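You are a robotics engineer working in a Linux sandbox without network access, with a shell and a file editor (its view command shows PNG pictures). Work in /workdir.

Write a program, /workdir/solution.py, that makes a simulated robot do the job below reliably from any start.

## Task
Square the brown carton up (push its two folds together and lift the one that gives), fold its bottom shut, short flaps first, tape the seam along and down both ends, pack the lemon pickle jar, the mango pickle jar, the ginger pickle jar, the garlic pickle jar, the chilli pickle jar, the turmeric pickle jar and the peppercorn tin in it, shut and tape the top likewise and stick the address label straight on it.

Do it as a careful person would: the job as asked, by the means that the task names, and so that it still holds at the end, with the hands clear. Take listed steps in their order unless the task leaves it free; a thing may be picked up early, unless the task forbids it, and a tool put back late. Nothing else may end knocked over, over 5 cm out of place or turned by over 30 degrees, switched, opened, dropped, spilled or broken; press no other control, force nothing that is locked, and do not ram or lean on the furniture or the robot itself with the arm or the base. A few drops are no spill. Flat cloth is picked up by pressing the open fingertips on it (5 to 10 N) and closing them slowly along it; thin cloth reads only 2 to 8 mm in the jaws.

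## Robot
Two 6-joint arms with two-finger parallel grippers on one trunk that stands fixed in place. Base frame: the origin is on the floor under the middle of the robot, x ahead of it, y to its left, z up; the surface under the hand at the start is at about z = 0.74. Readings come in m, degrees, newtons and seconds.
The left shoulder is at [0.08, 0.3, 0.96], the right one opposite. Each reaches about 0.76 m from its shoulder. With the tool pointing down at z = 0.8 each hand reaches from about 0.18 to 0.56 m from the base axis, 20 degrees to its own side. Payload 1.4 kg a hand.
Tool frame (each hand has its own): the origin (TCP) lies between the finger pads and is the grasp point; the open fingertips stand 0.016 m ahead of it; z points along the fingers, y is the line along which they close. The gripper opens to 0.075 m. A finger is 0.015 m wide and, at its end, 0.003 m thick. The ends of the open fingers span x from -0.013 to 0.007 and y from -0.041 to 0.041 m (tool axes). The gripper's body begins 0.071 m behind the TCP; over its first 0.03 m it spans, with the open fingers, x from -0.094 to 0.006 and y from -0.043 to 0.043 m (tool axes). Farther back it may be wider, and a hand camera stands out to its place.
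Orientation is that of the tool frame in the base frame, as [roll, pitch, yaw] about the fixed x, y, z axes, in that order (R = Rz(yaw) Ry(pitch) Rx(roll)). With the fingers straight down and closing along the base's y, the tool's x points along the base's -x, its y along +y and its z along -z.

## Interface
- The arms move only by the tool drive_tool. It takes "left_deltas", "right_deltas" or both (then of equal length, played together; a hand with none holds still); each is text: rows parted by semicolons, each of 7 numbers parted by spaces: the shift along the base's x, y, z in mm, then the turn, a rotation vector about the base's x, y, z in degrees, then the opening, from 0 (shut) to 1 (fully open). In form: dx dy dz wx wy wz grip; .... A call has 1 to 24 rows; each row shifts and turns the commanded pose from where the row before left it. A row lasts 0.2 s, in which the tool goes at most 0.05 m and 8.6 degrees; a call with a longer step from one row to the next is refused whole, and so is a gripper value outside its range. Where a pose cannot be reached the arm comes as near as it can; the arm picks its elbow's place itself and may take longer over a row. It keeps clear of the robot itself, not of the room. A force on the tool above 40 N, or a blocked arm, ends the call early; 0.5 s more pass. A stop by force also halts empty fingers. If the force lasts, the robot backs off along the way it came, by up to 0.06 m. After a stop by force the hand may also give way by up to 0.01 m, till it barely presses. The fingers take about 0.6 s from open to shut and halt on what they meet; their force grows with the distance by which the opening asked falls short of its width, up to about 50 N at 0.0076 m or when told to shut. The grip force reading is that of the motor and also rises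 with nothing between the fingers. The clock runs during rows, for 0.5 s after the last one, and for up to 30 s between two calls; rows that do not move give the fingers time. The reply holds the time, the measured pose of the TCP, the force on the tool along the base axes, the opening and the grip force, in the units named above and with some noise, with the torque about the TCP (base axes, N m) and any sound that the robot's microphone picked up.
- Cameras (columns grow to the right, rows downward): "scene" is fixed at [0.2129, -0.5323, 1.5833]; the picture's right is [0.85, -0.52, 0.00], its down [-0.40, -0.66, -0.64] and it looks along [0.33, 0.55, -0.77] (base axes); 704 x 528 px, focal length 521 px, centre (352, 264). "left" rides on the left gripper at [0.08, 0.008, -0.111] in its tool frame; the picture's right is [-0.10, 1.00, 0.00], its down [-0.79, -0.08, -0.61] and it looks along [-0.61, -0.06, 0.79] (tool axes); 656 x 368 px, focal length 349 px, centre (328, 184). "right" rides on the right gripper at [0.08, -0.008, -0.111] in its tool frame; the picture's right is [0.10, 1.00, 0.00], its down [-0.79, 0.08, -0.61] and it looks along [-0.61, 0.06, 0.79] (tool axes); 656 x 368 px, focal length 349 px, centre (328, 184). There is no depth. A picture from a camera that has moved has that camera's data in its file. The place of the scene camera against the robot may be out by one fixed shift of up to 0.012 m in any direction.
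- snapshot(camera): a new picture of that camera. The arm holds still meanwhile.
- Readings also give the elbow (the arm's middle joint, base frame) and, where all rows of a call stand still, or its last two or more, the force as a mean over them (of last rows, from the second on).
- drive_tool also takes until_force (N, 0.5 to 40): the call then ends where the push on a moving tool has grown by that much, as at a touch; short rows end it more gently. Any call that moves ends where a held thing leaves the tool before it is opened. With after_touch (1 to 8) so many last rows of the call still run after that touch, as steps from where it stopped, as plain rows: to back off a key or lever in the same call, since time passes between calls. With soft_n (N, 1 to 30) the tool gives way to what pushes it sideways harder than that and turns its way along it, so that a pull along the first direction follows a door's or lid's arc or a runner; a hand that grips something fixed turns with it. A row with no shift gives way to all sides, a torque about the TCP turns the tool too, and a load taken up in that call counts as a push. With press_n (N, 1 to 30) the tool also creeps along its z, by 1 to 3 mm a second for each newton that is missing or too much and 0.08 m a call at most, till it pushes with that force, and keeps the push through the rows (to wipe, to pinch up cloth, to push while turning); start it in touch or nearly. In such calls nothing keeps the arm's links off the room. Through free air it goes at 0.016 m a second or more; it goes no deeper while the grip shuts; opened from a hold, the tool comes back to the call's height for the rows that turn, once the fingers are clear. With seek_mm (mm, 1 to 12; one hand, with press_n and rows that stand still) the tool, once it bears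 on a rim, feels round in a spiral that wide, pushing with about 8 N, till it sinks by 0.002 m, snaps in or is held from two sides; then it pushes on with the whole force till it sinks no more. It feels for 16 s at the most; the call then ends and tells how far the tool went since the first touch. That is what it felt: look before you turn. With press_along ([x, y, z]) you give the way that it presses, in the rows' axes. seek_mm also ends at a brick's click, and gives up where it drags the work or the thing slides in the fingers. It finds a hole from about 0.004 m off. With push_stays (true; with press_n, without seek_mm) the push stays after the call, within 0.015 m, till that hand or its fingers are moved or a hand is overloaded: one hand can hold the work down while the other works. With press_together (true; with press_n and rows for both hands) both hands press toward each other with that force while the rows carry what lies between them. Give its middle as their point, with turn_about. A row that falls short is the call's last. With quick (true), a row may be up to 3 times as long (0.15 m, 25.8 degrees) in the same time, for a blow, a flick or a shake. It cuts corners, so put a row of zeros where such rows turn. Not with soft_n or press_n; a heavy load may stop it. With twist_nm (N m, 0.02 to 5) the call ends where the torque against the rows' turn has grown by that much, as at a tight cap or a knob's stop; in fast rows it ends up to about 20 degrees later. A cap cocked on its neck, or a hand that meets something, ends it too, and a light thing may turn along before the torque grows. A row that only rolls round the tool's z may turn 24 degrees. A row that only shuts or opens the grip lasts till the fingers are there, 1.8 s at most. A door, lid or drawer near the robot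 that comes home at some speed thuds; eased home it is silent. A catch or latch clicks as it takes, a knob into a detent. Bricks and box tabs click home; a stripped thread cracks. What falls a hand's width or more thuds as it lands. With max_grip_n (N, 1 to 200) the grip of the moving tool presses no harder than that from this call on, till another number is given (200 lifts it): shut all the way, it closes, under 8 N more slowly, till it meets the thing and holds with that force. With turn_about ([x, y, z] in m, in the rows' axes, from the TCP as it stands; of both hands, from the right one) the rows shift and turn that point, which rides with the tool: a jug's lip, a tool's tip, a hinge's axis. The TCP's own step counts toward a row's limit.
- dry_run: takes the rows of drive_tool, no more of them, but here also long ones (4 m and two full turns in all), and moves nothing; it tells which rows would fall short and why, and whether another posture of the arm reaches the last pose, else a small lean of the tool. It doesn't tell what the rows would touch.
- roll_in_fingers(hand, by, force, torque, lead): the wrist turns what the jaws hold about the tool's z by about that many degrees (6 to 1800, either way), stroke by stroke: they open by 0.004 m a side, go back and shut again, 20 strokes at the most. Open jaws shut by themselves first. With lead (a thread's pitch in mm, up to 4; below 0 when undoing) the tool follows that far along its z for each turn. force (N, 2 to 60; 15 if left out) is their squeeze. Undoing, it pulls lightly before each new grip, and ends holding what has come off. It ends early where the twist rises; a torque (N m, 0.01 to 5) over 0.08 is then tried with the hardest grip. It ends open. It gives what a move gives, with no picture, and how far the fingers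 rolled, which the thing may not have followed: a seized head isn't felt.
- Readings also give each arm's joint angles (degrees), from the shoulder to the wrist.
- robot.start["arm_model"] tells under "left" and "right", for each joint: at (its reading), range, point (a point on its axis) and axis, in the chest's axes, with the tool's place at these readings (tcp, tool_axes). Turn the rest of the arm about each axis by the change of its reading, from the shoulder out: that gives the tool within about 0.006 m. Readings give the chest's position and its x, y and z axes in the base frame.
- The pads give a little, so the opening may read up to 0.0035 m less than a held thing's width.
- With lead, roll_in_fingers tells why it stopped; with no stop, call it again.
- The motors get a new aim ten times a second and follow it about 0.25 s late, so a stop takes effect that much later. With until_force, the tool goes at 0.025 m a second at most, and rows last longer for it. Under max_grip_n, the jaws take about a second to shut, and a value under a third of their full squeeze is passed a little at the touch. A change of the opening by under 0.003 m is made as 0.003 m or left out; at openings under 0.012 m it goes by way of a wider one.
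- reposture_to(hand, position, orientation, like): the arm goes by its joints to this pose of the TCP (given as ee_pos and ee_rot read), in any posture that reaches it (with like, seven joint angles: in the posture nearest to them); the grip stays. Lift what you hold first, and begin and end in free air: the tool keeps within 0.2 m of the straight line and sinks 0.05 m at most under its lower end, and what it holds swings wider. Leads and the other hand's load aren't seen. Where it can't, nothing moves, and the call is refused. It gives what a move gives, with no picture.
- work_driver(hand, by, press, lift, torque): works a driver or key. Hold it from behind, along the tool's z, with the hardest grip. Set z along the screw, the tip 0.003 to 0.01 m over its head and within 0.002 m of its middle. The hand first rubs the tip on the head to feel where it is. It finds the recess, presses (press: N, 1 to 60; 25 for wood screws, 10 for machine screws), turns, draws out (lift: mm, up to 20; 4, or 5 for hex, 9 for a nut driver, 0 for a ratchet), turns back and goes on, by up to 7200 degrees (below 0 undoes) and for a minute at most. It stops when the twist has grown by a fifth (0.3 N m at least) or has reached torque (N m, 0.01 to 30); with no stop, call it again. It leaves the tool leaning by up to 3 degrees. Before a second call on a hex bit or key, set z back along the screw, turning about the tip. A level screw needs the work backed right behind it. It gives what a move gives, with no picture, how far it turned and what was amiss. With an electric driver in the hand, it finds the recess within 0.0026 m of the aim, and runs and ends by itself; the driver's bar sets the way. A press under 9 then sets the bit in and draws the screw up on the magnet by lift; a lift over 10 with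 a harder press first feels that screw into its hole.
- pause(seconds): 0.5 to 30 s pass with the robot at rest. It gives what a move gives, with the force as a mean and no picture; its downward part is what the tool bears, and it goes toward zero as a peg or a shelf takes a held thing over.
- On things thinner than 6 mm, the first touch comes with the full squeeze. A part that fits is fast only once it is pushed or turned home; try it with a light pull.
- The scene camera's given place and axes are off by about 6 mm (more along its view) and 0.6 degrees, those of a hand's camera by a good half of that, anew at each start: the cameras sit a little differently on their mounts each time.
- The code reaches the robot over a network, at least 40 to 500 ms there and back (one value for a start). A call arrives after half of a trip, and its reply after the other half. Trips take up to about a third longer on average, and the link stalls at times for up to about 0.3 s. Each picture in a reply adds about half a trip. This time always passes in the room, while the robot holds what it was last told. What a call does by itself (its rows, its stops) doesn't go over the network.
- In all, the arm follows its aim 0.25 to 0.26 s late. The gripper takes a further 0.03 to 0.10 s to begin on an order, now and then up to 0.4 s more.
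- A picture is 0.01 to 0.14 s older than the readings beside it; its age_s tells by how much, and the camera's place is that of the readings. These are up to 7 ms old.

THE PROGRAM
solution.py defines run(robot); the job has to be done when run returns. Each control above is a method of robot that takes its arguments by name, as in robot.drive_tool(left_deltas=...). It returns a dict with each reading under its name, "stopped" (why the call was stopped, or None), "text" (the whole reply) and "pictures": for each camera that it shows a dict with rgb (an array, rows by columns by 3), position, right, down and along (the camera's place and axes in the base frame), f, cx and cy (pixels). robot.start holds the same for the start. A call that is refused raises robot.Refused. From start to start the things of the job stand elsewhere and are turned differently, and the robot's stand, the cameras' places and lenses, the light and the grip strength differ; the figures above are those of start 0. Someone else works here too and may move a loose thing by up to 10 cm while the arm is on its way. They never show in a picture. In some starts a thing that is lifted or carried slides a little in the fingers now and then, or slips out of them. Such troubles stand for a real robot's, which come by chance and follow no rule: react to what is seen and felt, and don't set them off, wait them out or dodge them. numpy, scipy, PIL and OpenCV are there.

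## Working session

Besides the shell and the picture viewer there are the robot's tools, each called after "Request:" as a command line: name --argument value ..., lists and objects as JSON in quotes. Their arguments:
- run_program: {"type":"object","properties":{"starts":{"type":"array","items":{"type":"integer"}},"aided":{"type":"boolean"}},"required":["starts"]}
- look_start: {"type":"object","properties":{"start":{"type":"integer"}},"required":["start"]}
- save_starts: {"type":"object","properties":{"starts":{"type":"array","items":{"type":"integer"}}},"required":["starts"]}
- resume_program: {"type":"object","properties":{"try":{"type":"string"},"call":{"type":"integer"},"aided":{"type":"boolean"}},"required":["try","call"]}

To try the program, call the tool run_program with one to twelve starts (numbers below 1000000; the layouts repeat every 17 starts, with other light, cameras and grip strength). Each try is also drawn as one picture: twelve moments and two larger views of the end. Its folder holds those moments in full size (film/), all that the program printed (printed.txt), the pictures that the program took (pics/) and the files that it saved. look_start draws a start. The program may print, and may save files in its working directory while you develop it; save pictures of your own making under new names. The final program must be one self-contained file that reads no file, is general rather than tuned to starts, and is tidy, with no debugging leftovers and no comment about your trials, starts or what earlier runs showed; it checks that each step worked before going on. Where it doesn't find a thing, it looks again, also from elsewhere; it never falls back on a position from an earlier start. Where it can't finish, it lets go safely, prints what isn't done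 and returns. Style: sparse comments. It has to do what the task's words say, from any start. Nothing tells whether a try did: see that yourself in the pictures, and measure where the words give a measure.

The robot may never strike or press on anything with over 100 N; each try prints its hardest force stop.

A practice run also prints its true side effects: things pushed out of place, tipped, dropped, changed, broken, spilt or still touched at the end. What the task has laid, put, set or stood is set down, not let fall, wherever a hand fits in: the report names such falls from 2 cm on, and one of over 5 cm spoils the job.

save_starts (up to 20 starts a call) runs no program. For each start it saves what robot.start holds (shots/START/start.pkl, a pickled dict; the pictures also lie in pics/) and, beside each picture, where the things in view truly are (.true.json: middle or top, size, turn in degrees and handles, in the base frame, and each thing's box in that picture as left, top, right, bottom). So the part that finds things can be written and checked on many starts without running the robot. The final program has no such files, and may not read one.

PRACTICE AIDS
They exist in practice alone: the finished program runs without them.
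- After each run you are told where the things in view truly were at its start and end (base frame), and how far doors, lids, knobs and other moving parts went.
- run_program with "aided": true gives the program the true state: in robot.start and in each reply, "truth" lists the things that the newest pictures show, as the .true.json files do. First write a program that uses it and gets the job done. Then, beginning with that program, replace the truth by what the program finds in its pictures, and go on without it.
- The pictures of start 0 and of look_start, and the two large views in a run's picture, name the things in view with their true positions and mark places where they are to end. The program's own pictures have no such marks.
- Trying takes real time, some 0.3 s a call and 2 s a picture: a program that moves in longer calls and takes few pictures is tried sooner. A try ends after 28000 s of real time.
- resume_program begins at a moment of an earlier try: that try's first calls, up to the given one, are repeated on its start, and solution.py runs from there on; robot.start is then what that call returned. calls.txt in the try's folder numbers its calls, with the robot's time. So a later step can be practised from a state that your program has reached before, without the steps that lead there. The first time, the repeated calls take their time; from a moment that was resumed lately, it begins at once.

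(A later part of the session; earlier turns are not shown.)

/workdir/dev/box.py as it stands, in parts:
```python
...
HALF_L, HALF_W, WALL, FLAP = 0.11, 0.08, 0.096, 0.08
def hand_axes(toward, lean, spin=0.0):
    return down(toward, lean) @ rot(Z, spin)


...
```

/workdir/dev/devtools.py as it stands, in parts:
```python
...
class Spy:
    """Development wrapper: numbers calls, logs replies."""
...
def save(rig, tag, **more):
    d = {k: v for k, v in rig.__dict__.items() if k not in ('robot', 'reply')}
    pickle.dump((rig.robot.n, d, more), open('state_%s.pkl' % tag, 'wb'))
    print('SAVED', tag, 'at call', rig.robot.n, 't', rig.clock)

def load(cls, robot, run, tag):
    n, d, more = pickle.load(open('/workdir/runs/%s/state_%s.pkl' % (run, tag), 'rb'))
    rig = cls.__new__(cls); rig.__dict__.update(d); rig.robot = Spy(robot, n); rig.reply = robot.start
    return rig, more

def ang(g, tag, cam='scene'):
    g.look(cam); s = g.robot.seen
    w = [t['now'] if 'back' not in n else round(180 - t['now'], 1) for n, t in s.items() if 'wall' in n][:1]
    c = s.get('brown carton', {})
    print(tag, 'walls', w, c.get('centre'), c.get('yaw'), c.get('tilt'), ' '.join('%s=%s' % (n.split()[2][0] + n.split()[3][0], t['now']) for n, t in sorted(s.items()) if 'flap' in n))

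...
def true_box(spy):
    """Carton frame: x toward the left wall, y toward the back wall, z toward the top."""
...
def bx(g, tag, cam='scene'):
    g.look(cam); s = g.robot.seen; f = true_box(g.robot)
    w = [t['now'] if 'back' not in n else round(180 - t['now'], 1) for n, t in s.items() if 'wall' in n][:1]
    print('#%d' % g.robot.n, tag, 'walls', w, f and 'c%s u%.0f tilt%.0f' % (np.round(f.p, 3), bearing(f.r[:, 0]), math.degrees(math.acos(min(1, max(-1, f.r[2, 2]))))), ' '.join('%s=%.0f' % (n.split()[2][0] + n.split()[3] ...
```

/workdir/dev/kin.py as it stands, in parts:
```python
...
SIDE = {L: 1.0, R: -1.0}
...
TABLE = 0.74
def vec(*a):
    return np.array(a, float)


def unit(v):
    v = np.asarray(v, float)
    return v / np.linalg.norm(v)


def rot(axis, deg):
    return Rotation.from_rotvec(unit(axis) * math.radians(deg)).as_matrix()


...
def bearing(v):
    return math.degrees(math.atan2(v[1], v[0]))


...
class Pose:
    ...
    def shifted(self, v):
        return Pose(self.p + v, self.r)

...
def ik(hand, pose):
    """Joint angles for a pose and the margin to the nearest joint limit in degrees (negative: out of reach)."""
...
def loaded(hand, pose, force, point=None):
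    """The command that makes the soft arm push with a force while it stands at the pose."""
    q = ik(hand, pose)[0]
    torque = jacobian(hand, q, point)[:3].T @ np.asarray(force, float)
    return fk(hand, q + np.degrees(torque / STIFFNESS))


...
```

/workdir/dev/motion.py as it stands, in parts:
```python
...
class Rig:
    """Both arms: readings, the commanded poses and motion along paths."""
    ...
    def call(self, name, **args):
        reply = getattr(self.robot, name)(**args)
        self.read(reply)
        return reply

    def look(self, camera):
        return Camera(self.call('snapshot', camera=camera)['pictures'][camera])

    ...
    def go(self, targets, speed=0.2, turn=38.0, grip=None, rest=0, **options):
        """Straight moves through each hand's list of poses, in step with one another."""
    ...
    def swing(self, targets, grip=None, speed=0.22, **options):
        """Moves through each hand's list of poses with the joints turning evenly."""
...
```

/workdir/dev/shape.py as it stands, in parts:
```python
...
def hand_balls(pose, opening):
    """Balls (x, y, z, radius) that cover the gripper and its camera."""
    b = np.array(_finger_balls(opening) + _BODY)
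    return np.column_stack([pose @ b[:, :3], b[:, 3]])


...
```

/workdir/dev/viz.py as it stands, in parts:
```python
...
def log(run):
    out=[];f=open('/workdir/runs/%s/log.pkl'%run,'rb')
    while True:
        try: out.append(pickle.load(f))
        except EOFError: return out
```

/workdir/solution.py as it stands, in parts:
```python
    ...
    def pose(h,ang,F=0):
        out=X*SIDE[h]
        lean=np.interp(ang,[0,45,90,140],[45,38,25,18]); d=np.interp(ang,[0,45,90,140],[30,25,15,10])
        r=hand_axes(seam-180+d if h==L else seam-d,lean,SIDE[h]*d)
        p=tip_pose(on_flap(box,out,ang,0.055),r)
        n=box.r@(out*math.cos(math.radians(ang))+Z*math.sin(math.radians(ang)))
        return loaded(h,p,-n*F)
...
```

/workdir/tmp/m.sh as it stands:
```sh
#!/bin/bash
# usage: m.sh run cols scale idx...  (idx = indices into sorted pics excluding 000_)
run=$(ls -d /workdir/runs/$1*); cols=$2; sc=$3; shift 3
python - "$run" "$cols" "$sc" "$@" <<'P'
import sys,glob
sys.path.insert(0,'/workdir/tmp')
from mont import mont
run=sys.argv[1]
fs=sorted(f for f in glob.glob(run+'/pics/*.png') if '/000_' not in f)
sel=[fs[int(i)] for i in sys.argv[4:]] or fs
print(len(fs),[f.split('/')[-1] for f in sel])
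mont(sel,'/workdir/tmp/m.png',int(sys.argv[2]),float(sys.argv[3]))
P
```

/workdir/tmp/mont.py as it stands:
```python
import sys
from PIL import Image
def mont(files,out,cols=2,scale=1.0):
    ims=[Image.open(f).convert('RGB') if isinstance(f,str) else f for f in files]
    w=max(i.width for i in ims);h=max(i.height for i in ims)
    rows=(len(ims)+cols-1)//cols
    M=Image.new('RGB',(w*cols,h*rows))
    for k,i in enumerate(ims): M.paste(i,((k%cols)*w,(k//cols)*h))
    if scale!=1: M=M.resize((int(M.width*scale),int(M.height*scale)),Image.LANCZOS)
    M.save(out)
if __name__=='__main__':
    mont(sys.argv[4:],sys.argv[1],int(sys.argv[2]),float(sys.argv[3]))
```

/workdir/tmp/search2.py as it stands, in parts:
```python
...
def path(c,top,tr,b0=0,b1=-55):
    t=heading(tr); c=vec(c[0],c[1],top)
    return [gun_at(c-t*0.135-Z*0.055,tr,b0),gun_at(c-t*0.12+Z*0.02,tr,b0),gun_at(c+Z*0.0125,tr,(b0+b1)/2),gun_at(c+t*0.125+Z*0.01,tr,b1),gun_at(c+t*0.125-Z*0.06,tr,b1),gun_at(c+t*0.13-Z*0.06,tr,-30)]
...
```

Request:
resume_program --try "025_start6" --call 67 --aided true

```text
start 6: the program crashed; ended at 120 s after 17 calls; force stops 0; side effects: pc mango on the floor; pc carton left bottom is still touched; pc carton front bottom is still touched; pc mango was dropped, not set down; picture: runs/026_start6/film.png
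truly, at the start (base frame, m): brown carton middle [0.435, 0.03, 0.742], turned -90.0 degrees; lemon pickle jar middle [0.26, 0.24, 0.775], turned -124.0 degrees; brown carton inside top [0.393, 0.03, 0.823], turned -90.0 degrees; mango pickle jar middle [0.376, 0.186, 0.775], turned -51.0 degrees; ginger pickle jar middle [0.609, 0.344, 0.775], turned -44.0 degrees; garlic pickle jar middle [0.402, 0.403, 0.775], turned 85.0 degrees; chilli pickle jar middle [0.565, 0.22, 0.775], turned 149.0 degrees; turmeric pickle jar middle [0.604, 0.131, 0.775], turned -24.0 degrees; peppercorn tin middle [0.643, 0.263, 0.766], turned 78.0 degrees; address label middle [0.65, -0.31, 0.815], turned -90.0 degrees; brown carton back bottom flap middle [0.346, -0.13, 0.751], turned to 0.0 degrees (shut 90.0, open 0.0); brown carton front bottom flap middle [0.346, 0.03, 0.742], turned to 0.0 degrees (shut 90.0, open 0.0); brown carton left bottom flap middle [0.35, 0.06, 0.748], turned to 0.0 degrees (shut 90.0, open 0.0); brown carton right bottom flap middle [0.35, -0.16, 0.745], turned to -0.0 degrees (shut 90.0, open 0.0); brown carton back wall middle [0.435, -0.13, 0.751], turned to 178.0 degrees (shut 90.0, open 0.0); brown carton left wall middle [0.435, 0.06, 0.748], turned to 2.0 degrees (shut 90.0, open 0.0)
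truly, at the end (base frame, m): brown carton middle [0.398, 0.005, 0.865], turned -42.0 degrees; brown carton inside top [0.45, 0.064, 0.912], turned -42.0 degrees; mango pickle jar middle [0.23, 0.473, 0.025], turned -90.0 degrees; ginger pickle jar middle [0.609, 0.344, 0.775], turned -44.0 degrees; garlic pickle jar middle [0.402, 0.403, 0.775], turned 85.0 degrees; chilli pickle jar middle [0.565, 0.22, 0.775], turned 149.0 degrees; turmeric pickle jar middle [0.604, 0.131, 0.775], turned -24.0 degrees; peppercorn tin middle [0.643, 0.263, 0.766], turned 78.0 degrees; address label middle [0.65, -0.31, 0.815], turned -90.0 degrees; brown carton left bottom flap middle [0.382, 0.03, 0.945], turned to 30.3 degrees (shut 90.0, open 0.0); brown carton left wall middle [0.393, 0.053, 0.867], turned to 21.3 degrees (shut 90.0, open 0.0); brown carton front bottom flap middle [0.375, -0.021, 0.938], turned to -47.3 degrees (shut 90.0, open 0.0); brown carton right bottom flap middle [0.552, -0.1, 0.951], turned to 1.1 degrees (shut 90.0, open 0.0); brown carton right wall middle [0.556, -0.097, 0.867], turned to 21.3 degrees (shut 90.0, open 0.0); brown carton back bottom flap middle [0.547, -0.052, 0.957], turned to -0.1 degrees (shut 90.0, open 0.0); brown carton left top flap middle [0.396, 0.057, 0.782], turned to 1.1 degrees (shut 90.0, open 0.0)
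truly, parts that move: brown carton back bottom flap turns from 90 (shut) to 0 (open) degrees: 0 at the start, -11.2 to 9 on the way, -0.1 at the end; brown carton front bottom flap turns from 90 (shut) to 0 (open) degrees: 0 at the start, -47.3 to 0.4 on the way, -47.3 at the end; brown carton left bottom flap turns from 90 (shut) to 0 (open) degrees: 0 at the start, -1.5 to 30.3 on the way, 30.3 at the end; brown carton right bottom flap turns from 90 (shut) to 0 (open) degrees: -0 at the start, -0 to 1.7 on the way, 1.1 at the end; brown carton back wall turns from 90 (shut) to 0 (open) degrees: 178 at the start, 94.9 to 178 on the way, 132.2 at the end; brown carton left wall turns from 90 (shut) to 0 (open) degrees: 2 at the start, 2 to 85.1 on the way, 21.3 at the end; brown carton right wall turns from 90 (shut) to 0 (open) degrees: 85.1 at the start, 21.3 to 85.1 on the way, 21.3 at the end; brown carton right top flap turns from 90 (shut) to 0 (open) degrees: -0 at the start, -0 to -0 on the way, -0 at the end
#71 free walls [77.4] c[ 0.407 -0.033  0.869] u104 tilt178 bb=-0 fb=0 lb=-2 lt=1 
SAVED up at call 71 t 103.8
Pose([ 0.4065 -0.0326  0.9167], z[0. 0. 1.] x[-0.247  0.969  0.   ])
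[[47, 51, 60, 46, 45], [19, 23, 30, 26, 28]]
#74 pre walls [77.4] c[ 0.416 -0.033  0.869] u107 tilt179 bb=-0 fb=0 lb=-2 rb=-0 rt=-0 
SAVED pre at call 74 t 109.2
#76 fold 30 walls [61.8] c[ 0.45  -0.028  0.869] u115 tilt180 bb=-0 fb=-4 lb=13 rb=2 
   F [-5.3  6.5  0.9] [-1.2 -5.3 -1. ]
#78 fold 60 walls [47.8] c[ 0.463 -0.025  0.869] u115 tilt180 bb=-0 fb=-15 lb=23 rb=1 
   F [-5.7  9.5  5.5] [-0.3 -9.5  3.9]
#80 fold 90 walls [29.1] c[ 0.472 -0.023  0.868] u116 tilt179 bb=-0 fb=-27 lb=30 rb=1 
   F [-5.3 10.5  8.9] [  3.7 -10.1   9.5]
#82 fold 115 walls [25.2] c[ 0.475 -0.023  0.867] u115 tilt177 bb=-0 fb=-28 lb=29 rb=1 
   F [-4.2  9.9 13. ] [ -0.8 -10.7  12.8]
#84 fold 140 walls [21.3] c[ 0.464 -0.03   0.868] u119 tilt171 bb=-0 fb=-47 lb=30 lt=1 rb=1 
   F [-3.2  7.3 15.7] [-0.8 -9.6 13.7]
Traceback (most recent call last):
  File "solution.py", line 25, in run
    g.go({h:pose(h,140).shifted(Z*0.15) for h in (L,R)},speed=0.1); bx(g,'free'); bx(g,'free'); save(g,'short')
    ~~~~^^^^^^^^^^^^^^^^^^^^^^^^^^^^^^^^^^^^^^^^^^^^^^^^^^^^^^^^^^
  File "/workdir/dev/motion.py", line 123, in go
    return self.play(paths, **options)
           ~~~~~~~~~^^^^^^^^^^^^^^^^^^
  File "/workdir/dev/motion.py", line 70, in play
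    raise Trouble('the %s hand cannot reach %s %s' % (h, pose, np.round(q)))
motion.Trouble: the right hand cannot reach Pose([ 0.4352 -0.1066  1.0174], z[-0.064  0.298 -0.952] x[ 0.363 -0.882 -0.3  ]) [ 26.  34.  50.  91.  17. -85.]
```

```bash
cd /workdir; python - <<'P'
import sys,glob; sys.path.insert(0,'tmp')
from mont import mont
from PIL import Image
fs=sorted(glob.glob('runs/026_start6/pics/*scene.png'))[-7:-1]
mont([Image.open(f).crop((100,40,480,420)).resize((570,570),Image.LANCZOS) for f in fs],'tmp/m.png',3,0.9)
P
```

```text
(no output)
```

View /workdir/tmp/m.png

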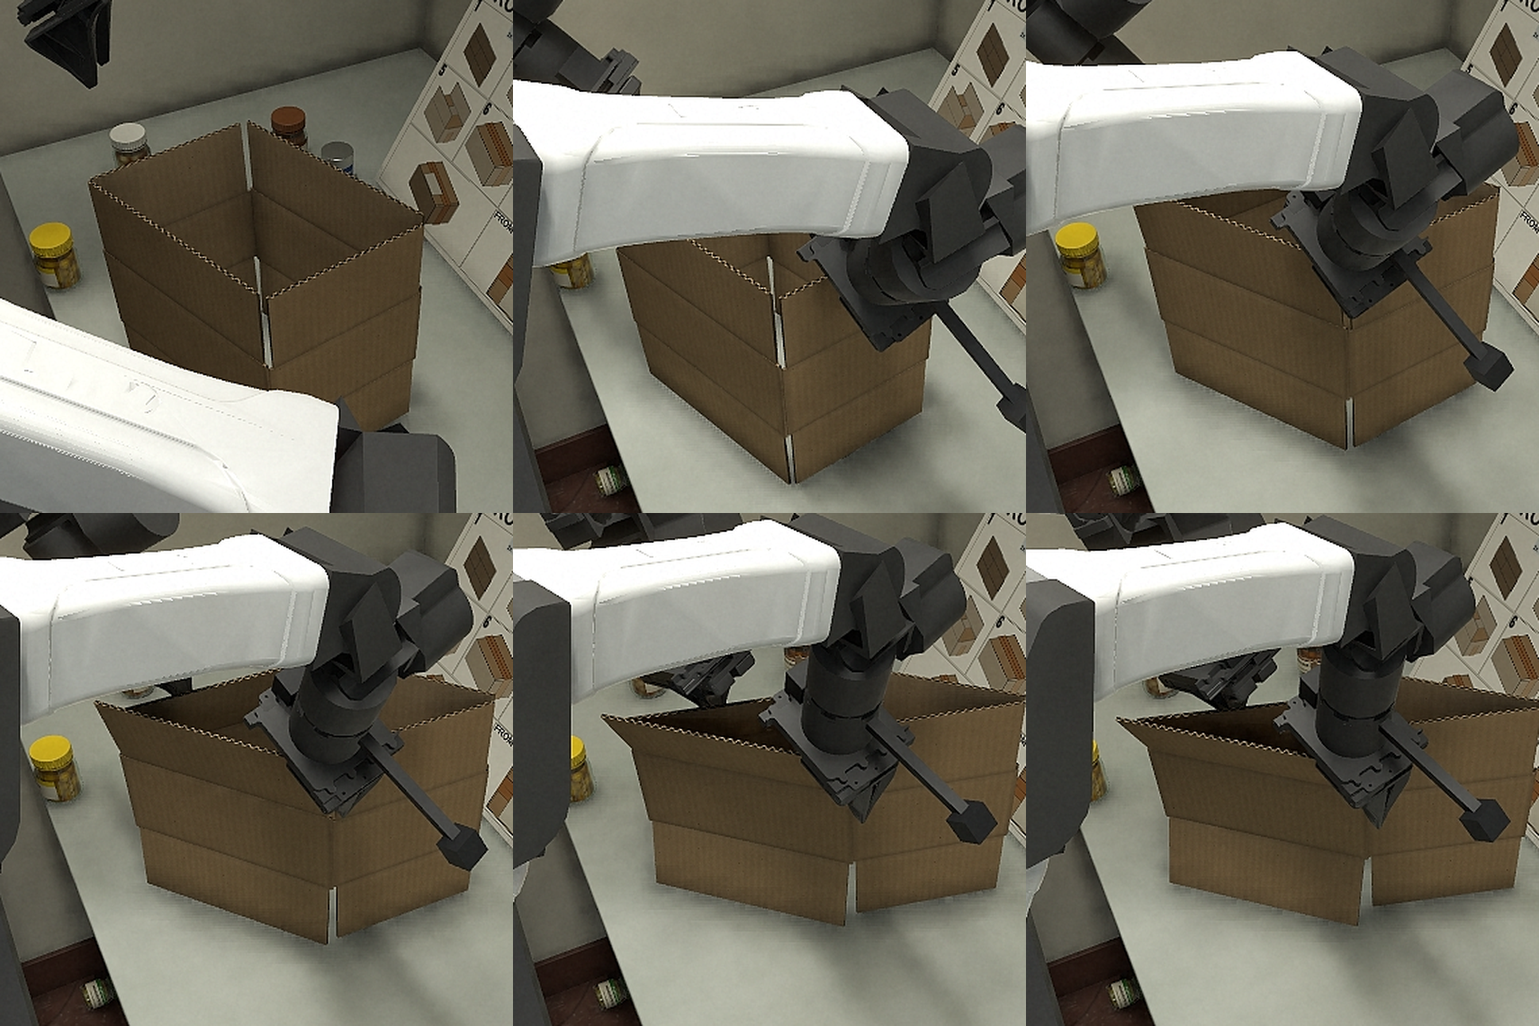

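```bash
cd /workdir; cat > dev/plan.py <<'P'
from kin import *
from shape import *
from box import *

ENDS, SIDES = (X, -X), (Y, -Y)
TRUNK = (Pose((0.045, 0, 0.86)), vec(0.115, 0.48, 0.03))
TOP = (Pose((0.5, 0, TABLE - 0.5)), vec(0.3, 1.0, 0.5))


def flap_frame(box, out, angle):
    """A flap's frame: origin mid-hinge, x along the hinge, y toward its free edge, z out of its outer face."""
    out, a = np.asarray(out, float), math.radians(angle)
    hinge = out * (HALF_L - 0.002) - 0.004 * Z if out[0] else out * (HALF_W - 0.002)
    up, normal = Z * math.cos(a) - out * math.sin(a), out * math.cos(a) + Z * math.sin(a)
    return box @ Pose(hinge, np.column_stack([np.cross(up, normal), up, normal]))


def panels(box, angles):
    """Blocks (frame, half sizes) of the walls and of the upper flaps at the given angles: +x, -x, +y, -y."""
    depth = box.p[2] - TABLE
    blocks = []
    for out, angle in zip(ENDS + SIDES, angles):
        half = HALF_W if out[0] else HALF_L
        blocks.append((flap_frame(box, out, 0) @ Pose((0, -depth / 2, 0)), vec(half, depth / 2, 0.002)))
        blocks.append((flap_frame(box, out, angle) @ Pose((0, FLAP / 2, 0)), vec(half, FLAP / 2, 0.002)))
    return blocks


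def beyond(point, normal):
    """The half space on the far side of an upright plane, as a block."""
    n = unit(normal)
    return Pose(np.asarray(point, float) + n, np.column_stack([n, np.cross(Z, n), Z])), vec(1, 2, 2)


def clearance(points, radii, blocks):
    least = np.full(points.shape[:-2], 1.0)
    for frame, half in blocks:
        d = np.abs((points - frame.p) @ frame.r) - half
        least = np.minimum(least, (np.linalg.norm(np.maximum(d, 0), axis=-1) + np.minimum(d.max(-1), 0) - radii).min(-1))
    return least


TURNS = np.array([hand_axes(toward, lean, spin) for lean in (0, 12, 24, 36, 48, 60, 72)
                  for toward in (np.arange(0, 360, 15 if lean > 20 else 30) if lean else [0]) for spin in range(0, 360, 15)])


def choose(hand, steps, opening=0.0, tip=(-0.003, 0, 0.016), turns=TURNS, bend=26.0, spare=0.028, report=None):
    """Tool poses that bring a point of the tool to each step's point with the hand clear of that step's blocks."""
    balls = hand_balls(Pose(), opening)
    back = np.maximum(0.016 - balls[:, 2], 0)
    balls, back = balls[back > spare], back[back > spare]
    room = np.clip(back * 0.3, 0.006, 0.022)
    offsets = np.einsum('kij,nj->kni', turns, balls[:, :3] - tip)
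    alive, scores = np.arange(len(turns)), []
    for point, blocks in steps:
        score = np.full(len(turns), -9.0)
        free = np.minimum(clearance(point + offsets, balls[:, 3] + room, blocks + [TRUNK, TOP]), 0) / 0.015 + 1
        for k in np.flatnonzero(free > 0):
            score[k] = min(free[k], ik(hand, Pose(point - turns[k] @ tip, turns[k]))[1] / 22)
        scores.append(score)
    keep = [np.flatnonzero(s > min(0.2, s.max() - 0.3)) for s in scores]
    cost, trail = (1 - scores[0][keep[0]]) ** 2, []
    for a, b, s in zip(keep, keep[1:], scores[1:]):
        turn = np.degrees(np.arccos(np.clip((turns[b].reshape(-1, 9) @ turns[a].reshape(-1, 9).T - 1) / 2, -1, 1)))
        total = cost + 0.03 * (turn / bend) ** 2 + 5.0 * (turn > bend)
        trail.append(total.argmin(1))
        cost = total.min(1) + (1 - s[b]) ** 2
    picks = [int(cost.argmin())]
    for t in trail[::-1]:
        picks.append(int(t[picks[-1]]))
    picks = [k[i] for k, i in zip(keep, picks[::-1])]
    if report is not None:
        report.append([round(float(s[k]), 2) for s, k in zip(scores, picks)])
    return [Pose(point - turns[k] @ tip, turns[k]) for (point, _), k in zip(steps, picks)]


def describe(box, pose):
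    z = box.r.T @ pose.r[:, 2]
    x = box.r.T @ pose.r[:, 0]
    return '(to%4.0f ln%3.0f cam%4.0f)' % (bearing(z), math.degrees(math.acos(-z[2])), bearing(x))
P
cat > tmp/chk2.py <<'P'
import sys,time; sys.path.insert(0,'/workdir/dev')
from plan import *
print(len(TURNS))
for c,seam in (((0.41,-0.03),105),((0.44,-0.03),120),((0.44,-0.03),135)):
  box=Pose((*c,0.916),rot(Z,seam))
  for h in (L,R):
    out=X*SIDE[h]; t=time.time(); rep=[]
    A=(-20,10,40,70,100,125,140)
    steps=[(flap_frame(box,out,a)@vec(0,0.055,0.006),panels(box,(max(a,0),max(a,0),0,0))+[beyond(box.p,box.r@-out)]) for a in A]
    P=choose(h,steps,report=rep)
    print(seam,h,rep,' '.join(describe(box,p) for p in P),round(time.time()-t,1))
P
python tmp/chk2.py
```

```text
3192
105 left [[1.0, 1.0, 1.0, 1.0, 1.0, 0.67, 0.53]] (to 180 ln 36 cam  -0) (to 180 ln 36 cam  -0) (to 180 ln 36 cam  -0) (to 180 ln 36 cam  -0) (to 180 ln 36 cam  -0) (to 180 ln 36 cam  -0) (to-165 ln 24 cam  -1) 1.5
105 right [[1.0, 0.96, 1.0, 0.97, 1.0, 0.67, 0.53]] (to -30 ln 36 cam-174) (to -15 ln 36 cam-177) (to -15 ln 36 cam-177) (to -15 ln 36 cam-177) (to   0 ln 36 cam 180) (to   0 ln 36 cam 180) (to -15 ln 24 cam-179) 1.5
120 left [[1.0, 1.0, 1.0, 1.0, 1.0, 0.67, 0.53]] (to-180 ln 36 cam   0) (to-180 ln 36 cam   0) (to-180 ln 36 cam   0) (to-180 ln 36 cam   0) (to-180 ln 36 cam   0) (to-180 ln 36 cam   0) (to 165 ln 24 cam   1) 1.5
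120 right [[1.0, 0.94, 1.0, 1.0, 0.62, 0.65, 0.53]] (to -45 ln 36 cam 135) (to -45 ln 36 cam 135) (to -45 ln 36 cam 135) (to -30 ln 36 cam 132) (to -15 ln 36 cam 147) (to -15 ln 36 cam 165) (to -15 ln 24 cam-179) 1.5
135 left [[1.0, 1.0, 1.0, 1.0, 1.0, 0.67, 0.53]] (to 180 ln 36 cam  -0) (to 180 ln 36 cam  -0) (to 180 ln 36 cam  -0) (to 180 ln 36 cam  -0) (to 180 ln 36 cam  -0) (to 180 ln 36 cam  -0) (to 165 ln 24 cam   1) 1.5
135 right [[1.0, 1.0, 1.0, 0.83, 0.3, 0.32, 0.39]] (to -60 ln 48 cam  98) (to -60 ln 48 cam  98) (to -60 ln 36 cam 102) (to -60 ln 36 cam 102) (to -30 ln 36 cam 114) (to -30 ln 36 cam 132) (to -30 ln 24 cam 150) 1.4
```

```bash
cd /workdir; cat >> dev/devtools.py <<'P'

def rim_now(g, end='bottom'):
    """Rim frame from the true flap pivots (looks with the scene camera)."""
    g.look('scene'); s = g.robot.seen
    fl = {n.split()[2]: t for n, t in s.items() if 'flap' in n}
    long = next(t for k, t in fl.items() if k in ('front', 'back'))
    u = np.array(long['axis']); u = u * np.sign(u[1]); u[2] = 0; u = unit(u)
    if 'front' in fl and 'back' in fl: c = (np.array(fl['front']['pivot']) + fl['back']['pivot']) / 2
    elif 'left' in fl and 'right' in fl: c = (np.array(fl['left']['pivot']) + fl['right']['pivot']) / 2
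    else: c = true_box(g.robot).p
    c[2] = true_box(g.robot).p[2] + 0.048
    return Pose(c, rot(Z, bearing(u)))
P
cat > solution.py <<'P'
import sys; sys.path.insert(0,'/workdir/dev')
from motion import *
from plan import *
from devtools import *
def run(robot):
    g,_=load(Rig,robot,'026_start6','up')
    box=rim_now(g); print(box)
    A=(-30,-10,10,25,40,70,100,125,140); P={}
    for h in (L,R):
        out=X*SIDE[h]
        steps=[(flap_frame(box,out,a)@vec(0,0.06,0.008)+box.r@Y*SIDE[h]*np.interp(a,[40,100],[0.02,0]),panels(box,(max(a,0),max(a,0),0,0))+[beyond(box.p,box.r@-out)]) for a in A]
        P[h]=choose(h,steps)
        P[h]=[loaded(h,p,-flap_frame(box,out,a).r[:,2]*np.clip(a*0.06,0,2.5)) for p,a in zip(P[h],A)]
    g.swing({h:P[h][0].shifted(box.r@X*SIDE[h]*0.04+Z*0.02) for h in P},grip={L:0,R:0}); bx(g,'far')
    for k,a in enumerate(A):
        g.go({h:P[h][k] for h in P},speed=0.08,rest=1); bx(g,'fold %d'%a); print('   F',np.round(g.force[L],1),np.round(g.force[R],1),[np.round((g.pose[h].p-g.aim[h].p)*1000) for h in P])
        if k in (0,2,4,8): g.look(R); g.look(L)
    save(g,'in')
    g.go({h:P[h][3].shifted(Z*0.01) for h in (L,R)},speed=0.1); bx(g,'free'); bx(g,'free'); save(g,'short')
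P
```

```text
(no output)
```

Request:
resume_program --try "026_start6" --call 71 --aided true

```text
start 6: the program ran to its end; ended at 135 s after 32 calls; force stops 0; side effects: pc mango on the floor; pc carton left bottom is still touched; pc mango was dropped, not set down; picture: runs/027_start6/film.png
truly, at the start (base frame, m): brown carton middle [0.435, 0.03, 0.742], turned -90.0 degrees; lemon pickle jar middle [0.26, 0.24, 0.775], turned -124.0 degrees; brown carton inside top [0.393, 0.03, 0.823], turned -90.0 degrees; mango pickle jar middle [0.376, 0.186, 0.775], turned -51.0 degrees; ginger pickle jar middle [0.609, 0.344, 0.775], turned -44.0 degrees; garlic pickle jar middle [0.402, 0.403, 0.775], turned 85.0 degrees; chilli pickle jar middle [0.565, 0.22, 0.775], turned 149.0 degrees; turmeric pickle jar middle [0.604, 0.131, 0.775], turned -24.0 degrees; peppercorn tin middle [0.643, 0.263, 0.766], turned 78.0 degrees; address label middle [0.65, -0.31, 0.815], turned -90.0 degrees; brown carton back bottom flap middle [0.346, -0.13, 0.751], turned to 0.0 degrees (shut 90.0, open 0.0); brown carton front bottom flap middle [0.346, 0.03, 0.742], turned to 0.0 degrees (shut 90.0, open 0.0); brown carton left bottom flap middle [0.35, 0.06, 0.748], turned to 0.0 degrees (shut 90.0, open 0.0); brown carton right bottom flap middle [0.35, -0.16, 0.745], turned to -0.0 degrees (shut 90.0, open 0.0); brown carton back wall middle [0.435, -0.13, 0.751], turned to 178.0 degrees (shut 90.0, open 0.0); brown carton left wall middle [0.435, 0.06, 0.748], turned to 2.0 degrees (shut 90.0, open 0.0)
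truly, at the end (base frame, m): brown carton middle [0.326, -0.064, 0.874], turned -15.0 degrees; lemon pickle jar middle [0.26, 0.24, 0.775], turned -124.0 degrees; brown carton inside top [0.349, 0.012, 0.921], turned -15.0 degrees; mango pickle jar middle [0.23, 0.473, 0.025], turned -90.0 degrees; garlic pickle jar middle [0.402, 0.403, 0.775], turned 85.0 degrees; address label middle [0.65, -0.31, 0.815], turned -90.0 degrees; brown carton right bottom flap middle [0.508, -0.06, 0.953], turned to 1.4 degrees (shut 90.0, open 0.0); brown carton left bottom flap middle [0.295, -0.003, 0.965], turned to 1.7 degrees (shut 90.0, open 0.0); brown carton back bottom flap middle [0.473, 0.008, 0.963], turned to -1.2 degrees (shut 90.0, open 0.0); brown carton front bottom flap middle [0.329, -0.071, 0.963], turned to -1.3 degrees (shut 90.0, open 0.0); brown carton left wall middle [0.291, 0.004, 0.88], turned to 42.3 degrees (shut 90.0, open 0.0); brown carton right wall middle [0.505, -0.056, 0.868], turned to 42.3 degrees (shut 90.0, open 0.0); brown carton back wall middle [0.469, 0.013, 0.874], turned to 137.7 degrees (shut 90.0, open 0.0); brown carton left top flap middle [0.288, 0.009, 0.795], turned to 0.8 degrees (shut 90.0, open 0.0); brown carton right top flap middle [0.502, -0.05, 0.784], turned to -0.0 degrees (shut 90.0, open 0.0); brown carton back top flap middle [0.466, 0.019, 0.786], turned to -0.1 degrees (shut 90.0, open 0.0)
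truly, parts that move: brown carton back bottom flap turns from 90 (shut) to 0 (open) degrees: 0 at the start, -11.9 to 0.1 on the way, -1.2 at the end; brown carton front bottom flap turns from 90 (shut) to 0 (open) degrees: 0 at the start, -11.5 to 0.4 on the way, -1.3 at the end; brown carton left bottom flap turns from 90 (shut) to 0 (open) degrees: 0 at the start, -1.5 to 12.2 on the way, 1.7 at the end; brown carton right bottom flap turns from 90 (shut) to 0 (open) degrees: -0 at the start, -0 to 12.6 on the way, 1.4 at the end; brown carton back wall turns from 90 (shut) to 0 (open) degrees: 178 at the start, 102.6 to 178 on the way, 137.7 at the end; brown carton left wall turns from 90 (shut) to 0 (open) degrees: 2 at the start, 2 to 77.4 on the way, 42.3 at the end; brown carton right wall turns from 90 (shut) to 0 (open) degrees: 76.3 at the start, 15.8 to 77.4 on the way, 42.3 at the end; brown carton right top flap turns from 90 (shut) to 0 (open) degrees: -0 at the start, -0 to -0 on the way, -0 at the end
Pose([ 0.414  -0.0325  0.9167], z[0. 0. 1.] x[-0.361  0.933  0.   ])
#74 far walls [77.4] c[ 0.414 -0.032  0.869] u107 tilt180 bb=-0 bt=2 fb=0 ft=1 lb=-2 lt=1 rb=-0 rt=-0 
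#76 fold -30 walls [77.4] c[ 0.414 -0.032  0.869] u107 tilt180 bb=-0 bt=2 fb=0 ft=1 lb=-2 lt=1 rb=-0 rt=-0 
   F [0.9 1.7 0.7] [ 4.5 -0.3  0.3] [array([-2.,  1.,  2.]), array([ 1., -1., -3.])]
#80 fold -10 walls [77.4] c[ 0.416 -0.033  0.869] u107 tilt179 bb=-0 fb=0 lb=-1 rb=-0 rt=-0 
   F [-2.5  2.2 -2.6] [2.6 0.4 0.2] [array([-1.,  1.,  0.]), array([-1., -0., -7.])]
#82 fold 10 walls [76.4] c[ 0.396 -0.044  0.869] u120 tilt178 bb=-0 fb=0 lb=4 rb=5 rt=-0 
   F [-5.4  3.7 -3.6] [ 5.2 -1.4  1.6] [array([-3.,  5., -2.]), array([ 4., -7., -6.])]
#86 fold 25 walls [63.2] c[ 0.376 -0.049  0.869] u126 tilt180 bb=-2 fb=-1 lb=7 rb=10 
   F [-3.   4.3 -1.6] [ 4.8 -1.3  1.6] [array([-5., 12., -5.]), array([ 9., -8., -2.])]
#88 fold 40 walls [49.2] c[ 0.376 -0.047  0.868] u128 tilt177 bb=-4 bt=0 fb=-4 lb=9 rb=9 rt=-0 
   F [-4.3  4.2  1.2] [ 4.1 -2.9  1.5] [array([-11.,  11.,  -0.]), array([ 16., -10.,   6.])]
#92 fold 70 walls [26.9] c[ 0.405 -0.045  0.868] u127 tilt176 bb=-5 bt=0 fb=-5 lb=6 rb=7 rt=-0 
   F [-5.   4.4  2.7] [-6.5 -3.1 -0.6] [array([-7.,  5., 10.]), array([ 9., -9.,  4.])]
#94 fold 100 walls [18.8] c[ 0.421 -0.049  0.868] u128 tilt175 bb=-9 bt=-0 fb=-8 lb=9 rb=10 rt=-0 
   F [-2.1  3.   7.2] [-2.3 -2.3  2. ] [array([-2., -6., 22.]), array([10., -2., 13.])]
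#96 fold 125 walls [18.5] c[ 0.417 -0.052  0.87 ] u133 tilt172 bb=-10 bt=1 fb=-10 lb=12 lt=1 rb=10 rt=-0 
   F [-3.   3.3 12.7] [ 2.8 -1.4 10.6] [array([  3., -16.,  35.]), array([ 9.,  8., 30.])]
#98 fold 140 walls [15.8] c[ 0.425 -0.029  0.872] u130 tilt165 bb=-12 fb=-12 lb=12 rb=12 rt=-0 
   F [-9.5  8.8 14.6] [ 0.5 -4.2 12.6] [array([  2., -15.,  45.]), array([15.,  9., 38.])]
SAVED in at call 100 t 131.3
#102 free walls [42.3] c[ 0.403 -0.031  0.874] u152 tilt179 bb=-1 bt=-0 fb=-1 lb=2 lt=1 rb=1 rt=-0 
#103 free walls [42.3] c[ 0.403 -0.031  0.874] u152 tilt179 bb=-1 bt=-0 fb=-1 lb=2 lt=1 rb=1 rt=-0 
SAVED short at call 103 t 134.5
```

```bash
cd /workdir; ls runs/027_start6/pics | tr '\n' ' '; bash tmp/m.sh 027 3 0.75 3 4 5 7 8 9 11 12 13
```

```text
094_scene.json 094_scene.png 095_scene.json 095_scene.png 098_scene.json 098_scene.png 100_scene.json 100_scene.png 101_right.json 101_right.png 102_left.json 102_left.png 104_scene.json 104_scene.png 106_scene.json 106_scene.png 107_right.json 107_right.png 108_left.json 108_left.png 110_scene.json 110_scene.png 112_scene.json 112_scene.png 113_right.json 113_right.png 114_left.json 114_left.png 116_scene.json 116_scene.png 118_scene.json 118_scene.png 120_scene.json 120_scene.png 122_scene.json 122_scene.png 123_right.json 123_right.png 124_left.json 124_left.png 126_scene.json 126_scene.png 127_scene.json 127_scene.png 22 ['100_scene.png', '101_right.png', '102_left.png', '106_scene.png', '107_right.png', '108_left.png', '112_scene.png', '113_right.png', '114_left.png']
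```

View /workdir/tmp/m.png

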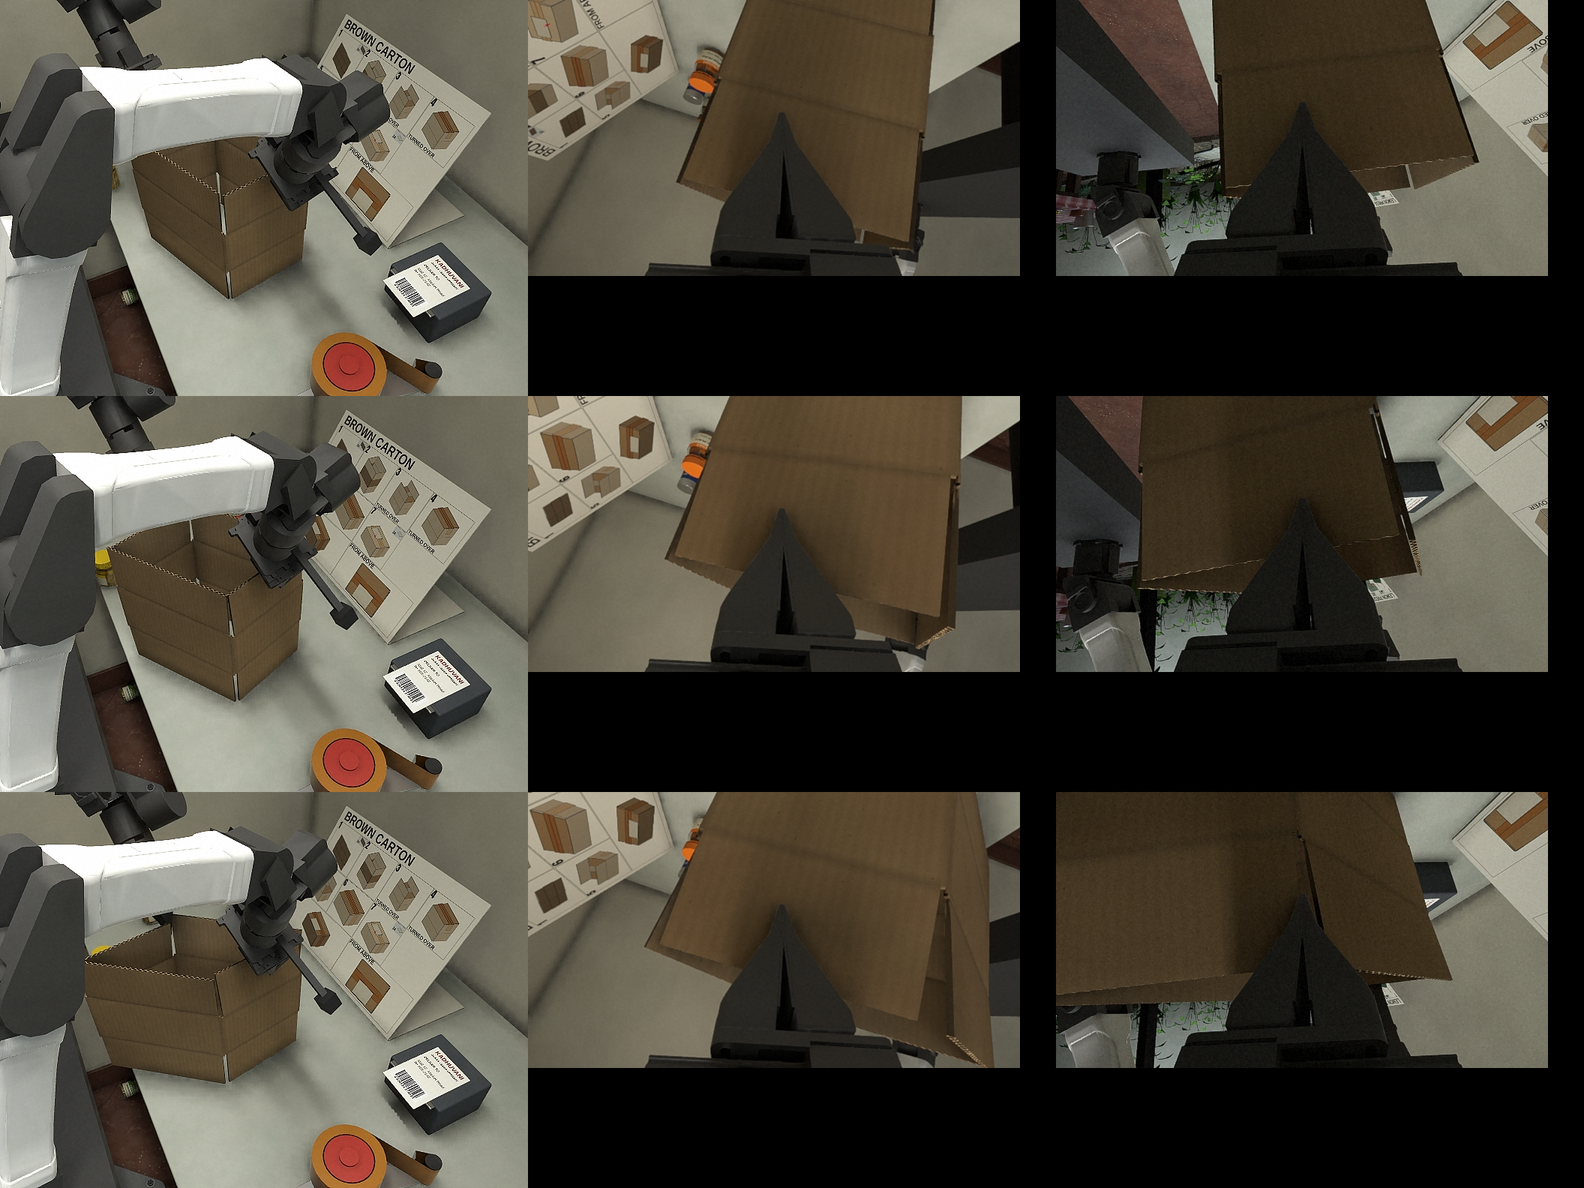

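```bash
cd /workdir; ls runs/019_start6; python - <<'P'
import sys; sys.path.insert(0,'/workdir/dev')
from viz import *
for n,name,a,r in log('019_start6'):
    if n>=39: print(n,name,{k:(len(v.split(';')) if 'deltas' in k else v) for k,v in a.items()},r.get('clock'),r.get('right_ee_pos'))
P
```

```text
calls.txt
film
film.png
log.pkl
pics
printed.txt
solution.py
state_100.pkl
state_145.pkl
39 snapshot {'camera': 'scene'} None None
40 drive_tool {'right_deltas': 8} 52.2 [0.4261, 0.0588, 0.904]
41 snapshot {'camera': 'scene'} None None
42 drive_tool {'right_deltas': 7} 54.9 [0.4397, 0.0791, 0.8841]
43 snapshot {'camera': 'scene'} None None
44 snapshot {'camera': 'right'} None None
45 drive_tool {'right_deltas': 13} 59.0 [0.4262, -0.0056, 0.9269]
46 snapshot {'camera': 'scene'} None None
47 drive_tool {'right_deltas': 3} 60.8 [0.428, -0.1091, 0.9603]
48 snapshot {'camera': 'scene'} None None
49 pause {'seconds': 10} 72.0 [0.4274, -0.1096, 0.9596]
50 snapshot {'camera': 'scene'} None None
```

```bash
cd /workdir; cat runs/019_start6/solution.py; cat > solution.py <<'P'
import sys; sys.path.insert(0,'/workdir/dev')
from motion import *
from plan import *
from devtools import *
from viz import log
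def run(robot):
    g=Rig(Spy(robot,44))
    rows={n:a for n,name,a,r in log('019_start6')}
    def rev(t):
        return ';'.join(' '.join(['%.3f'%-float(v) for v in r.split()[:6]]+r.split()[6:]) for r in t.split(';')[::-1])
    back=rows[45]['right_deltas']; off=rows[47]['right_deltas']
    for hold in (0,0,15,0):
        if hold: g.call('pause',seconds=hold)
        ang(g,'held %d'%hold)
        g.call('drive_tool',right_deltas=back); g.call('drive_tool',right_deltas=off); ang(g,'free')
        g.call('drive_tool',right_deltas=rev(off)); g.call('drive_tool',right_deltas=rev(back))
P
```

```text
import sys; sys.path.insert(0,'/workdir/dev')
from motion import *
from devtools import *
def run(robot):
    g,m=load(Rig,robot,'016_start6','80'); p=m['p']
    tipr=p[R]@vec(-0.003,-0.0375,0.016)
    def at(th,lean,press):
        t=math.radians(th); r=0.16
        return p[R].turned(rot(Y,-25*(25-lean)/20)@rot(X,lean-25),tipr).shifted((0,r*(1-math.cos(t)),r*math.sin(t)-press))
    def arc(a,b,la,lb,press):
        n=max(2,int(abs(b-a)/4))
        g.go({R:[at(a+(b-a)*(i+1)/n,la+(lb-la)*(i+1)/n,press) for i in range(n)]},rest=2,speed=0.12); show(g,'th%d'%b,[R]); ang(g,'th%d'%b)
    arc(80,100,25,5,0.006); g.look(R)
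    g.go({L:[g.aim[L].shifted((0,0.03,0.12)),g.aim[L].shifted((-0.05,0.12,0.22))]})
    ang(g,'left off')
    save(g,'100',p=p)
    arc(100,125,5,5,0.006); arc(125,145,5,5,0.004); g.look(R)
    save(g,'145',p=p)
    arc(145,100,5,5,-0.005)
    g.go({R:g.aim[R].shifted((0,-0.1,0.04))}); ang(g,'free')
    g.call('pause',seconds=10); ang(g,'rest')
```

Request:
resume_program --try "019_start6" --call 44 --aided true

```text
start 6: the program ran to its end; ended at 113 s after 25 calls; force stops 0; side effects: pc mango on the floor; pc carton back is still touched; pc mango was dropped, not set down; picture: runs/028_start6/film.png
truly, at the start (base frame, m): brown carton middle [0.435, 0.03, 0.742], turned -90.0 degrees; lemon pickle jar middle [0.26, 0.24, 0.775], turned -124.0 degrees; brown carton inside top [0.393, 0.03, 0.823], turned -90.0 degrees; mango pickle jar middle [0.376, 0.186, 0.775], turned -51.0 degrees; ginger pickle jar middle [0.609, 0.344, 0.775], turned -44.0 degrees; garlic pickle jar middle [0.402, 0.403, 0.775], turned 85.0 degrees; chilli pickle jar middle [0.565, 0.22, 0.775], turned 149.0 degrees; turmeric pickle jar middle [0.604, 0.131, 0.775], turned -24.0 degrees; peppercorn tin middle [0.643, 0.263, 0.766], turned 78.0 degrees; address label middle [0.65, -0.31, 0.815], turned -90.0 degrees; brown carton back bottom flap middle [0.346, -0.13, 0.751], turned to 0.0 degrees (shut 90.0, open 0.0); brown carton front bottom flap middle [0.346, 0.03, 0.742], turned to 0.0 degrees (shut 90.0, open 0.0); brown carton left bottom flap middle [0.35, 0.06, 0.748], turned to 0.0 degrees (shut 90.0, open 0.0); brown carton right bottom flap middle [0.35, -0.16, 0.745], turned to -0.0 degrees (shut 90.0, open 0.0); brown carton back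 wall middle [0.435, -0.13, 0.751], turned to 178.0 degrees (shut 90.0, open 0.0); brown carton left wall middle [0.435, 0.06, 0.748], turned to 2.0 degrees (shut 90.0, open 0.0)
truly, at the end (base frame, m): brown carton middle [0.43, 0.017, 0.742], turned -92.0 degrees; lemon pickle jar middle [0.26, 0.24, 0.775], turned -124.0 degrees; brown carton inside top [0.388, 0.019, 0.823], turned -92.0 degrees; mango pickle jar middle [0.23, 0.473, 0.025], turned -90.0 degrees; ginger pickle jar middle [0.609, 0.344, 0.775], turned -44.0 degrees; garlic pickle jar middle [0.402, 0.403, 0.775], turned 85.0 degrees; turmeric pickle jar middle [0.604, 0.131, 0.775], turned -24.0 degrees; peppercorn tin middle [0.643, 0.263, 0.766], turned 78.0 degrees; address label middle [0.65, -0.31, 0.815], turned -90.0 degrees; brown carton back wall middle [0.435, 0.13, 0.858], turned to 45.0 degrees (shut 90.0, open 0.0); brown carton back bottom flap middle [0.346, 0.134, 0.858], turned to 0.0 degrees (shut 90.0, open 0.0); brown carton back top flap middle [0.524, 0.127, 0.859], turned to -0.7 degrees (shut 90.0, open 0.0); brown carton right wall middle [0.428, -0.037, 0.801], turned to 135.0 degrees (shut 90.0, open 0.0); brown carton left wall middle [0.438, 0.185, 0.799], turned to 135.0 degrees (shut 90.0, open 0.0); brown carton right bottom flap middle [0.343, -0.034, 0.801], turned to 0.0 degrees (shut 90.0, open 0.0); brown carton right top flap middle [0.513, -0.041, 0.801], turned to 0.0 degrees (shut 90.0, open 0.0)
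truly, parts that move: brown carton back bottom flap turns from 90 (shut) to 0 (open) degrees: 0 at the start, 0 to 0 on the way, 0 at the end; brown carton front bottom flap turns from 90 (shut) to 0 (open) degrees: 0 at the start, 0 to 0.4 on the way, 0.4 at the end; brown carton left bottom flap turns from 90 (shut) to 0 (open) degrees: 0 at the start, 0 to 0 on the way, -0 at the end; brown carton right bottom flap turns from 90 (shut) to 0 (open) degrees: -0 at the start, -0 to -0 on the way, 0 at the end; brown carton back wall turns from 90 (shut) to 0 (open) degrees: 178 at the start, 45 to 178 on the way, 45 at the end; brown carton left wall turns from 90 (shut) to 0 (open) degrees: 2 at the start, 2 to 135 on the way, 135 at the end; brown carton right wall turns from 90 (shut) to 0 (open) degrees: 78.6 at the start, 78.6 to 135 on the way, 135 at the end; brown carton left top flap turns from 90 (shut) to 0 (open) degrees: 0 at the start, 0 to 3.3 on the way, 1.2 at the end
held 0 walls [135.0] [0.431, 0.027, 0.742] -92.0 0 bb=0.0 bt=-0.8 rb=-0.0 rt=-0.0
free walls [86.3] [0.425, 0.024, 0.742] -93.0 0 bb=0.0 bt=-0.8 fb=0.4 lb=0.0 lt=1.3 rb=-0.0 rt=-0.0
held 0 walls [135.0] [0.425, 0.024, 0.742] -93.0 0 bb=0.0 bt=-0.8 rb=-0.0 rt=-0.0
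free walls [90.2] [0.426, 0.015, 0.742] -93.0 0 bb=0.0 bt=-0.8 fb=0.4 lb=0.0 lt=1.2 rb=-0.0 rt=-0.0
held 15 walls [135.0] [0.427, 0.016, 0.742] -93.0 0 bb=0.0 bt=-0.8 rb=-0.0 rt=-0.0
free walls [93.0] [0.426, 0.014, 0.742] -93.0 0 bb=0.0 bt=-0.8 fb=0.4 lb=-0.0 lt=1.2 rb=-0.0 rt=-0.0
held 0 walls [135.0] [0.429, 0.018, 0.742] -93.0 0 bb=0.0 bt=-0.8 rb=0.0 rt=0.0
free walls [93.2] [0.428, 0.014, 0.742] -92.0 0 bb=0.0 bt=-0.7 fb=0.4 lb=-0.0 lt=1.2 rb=0.0 rt=0.0
```

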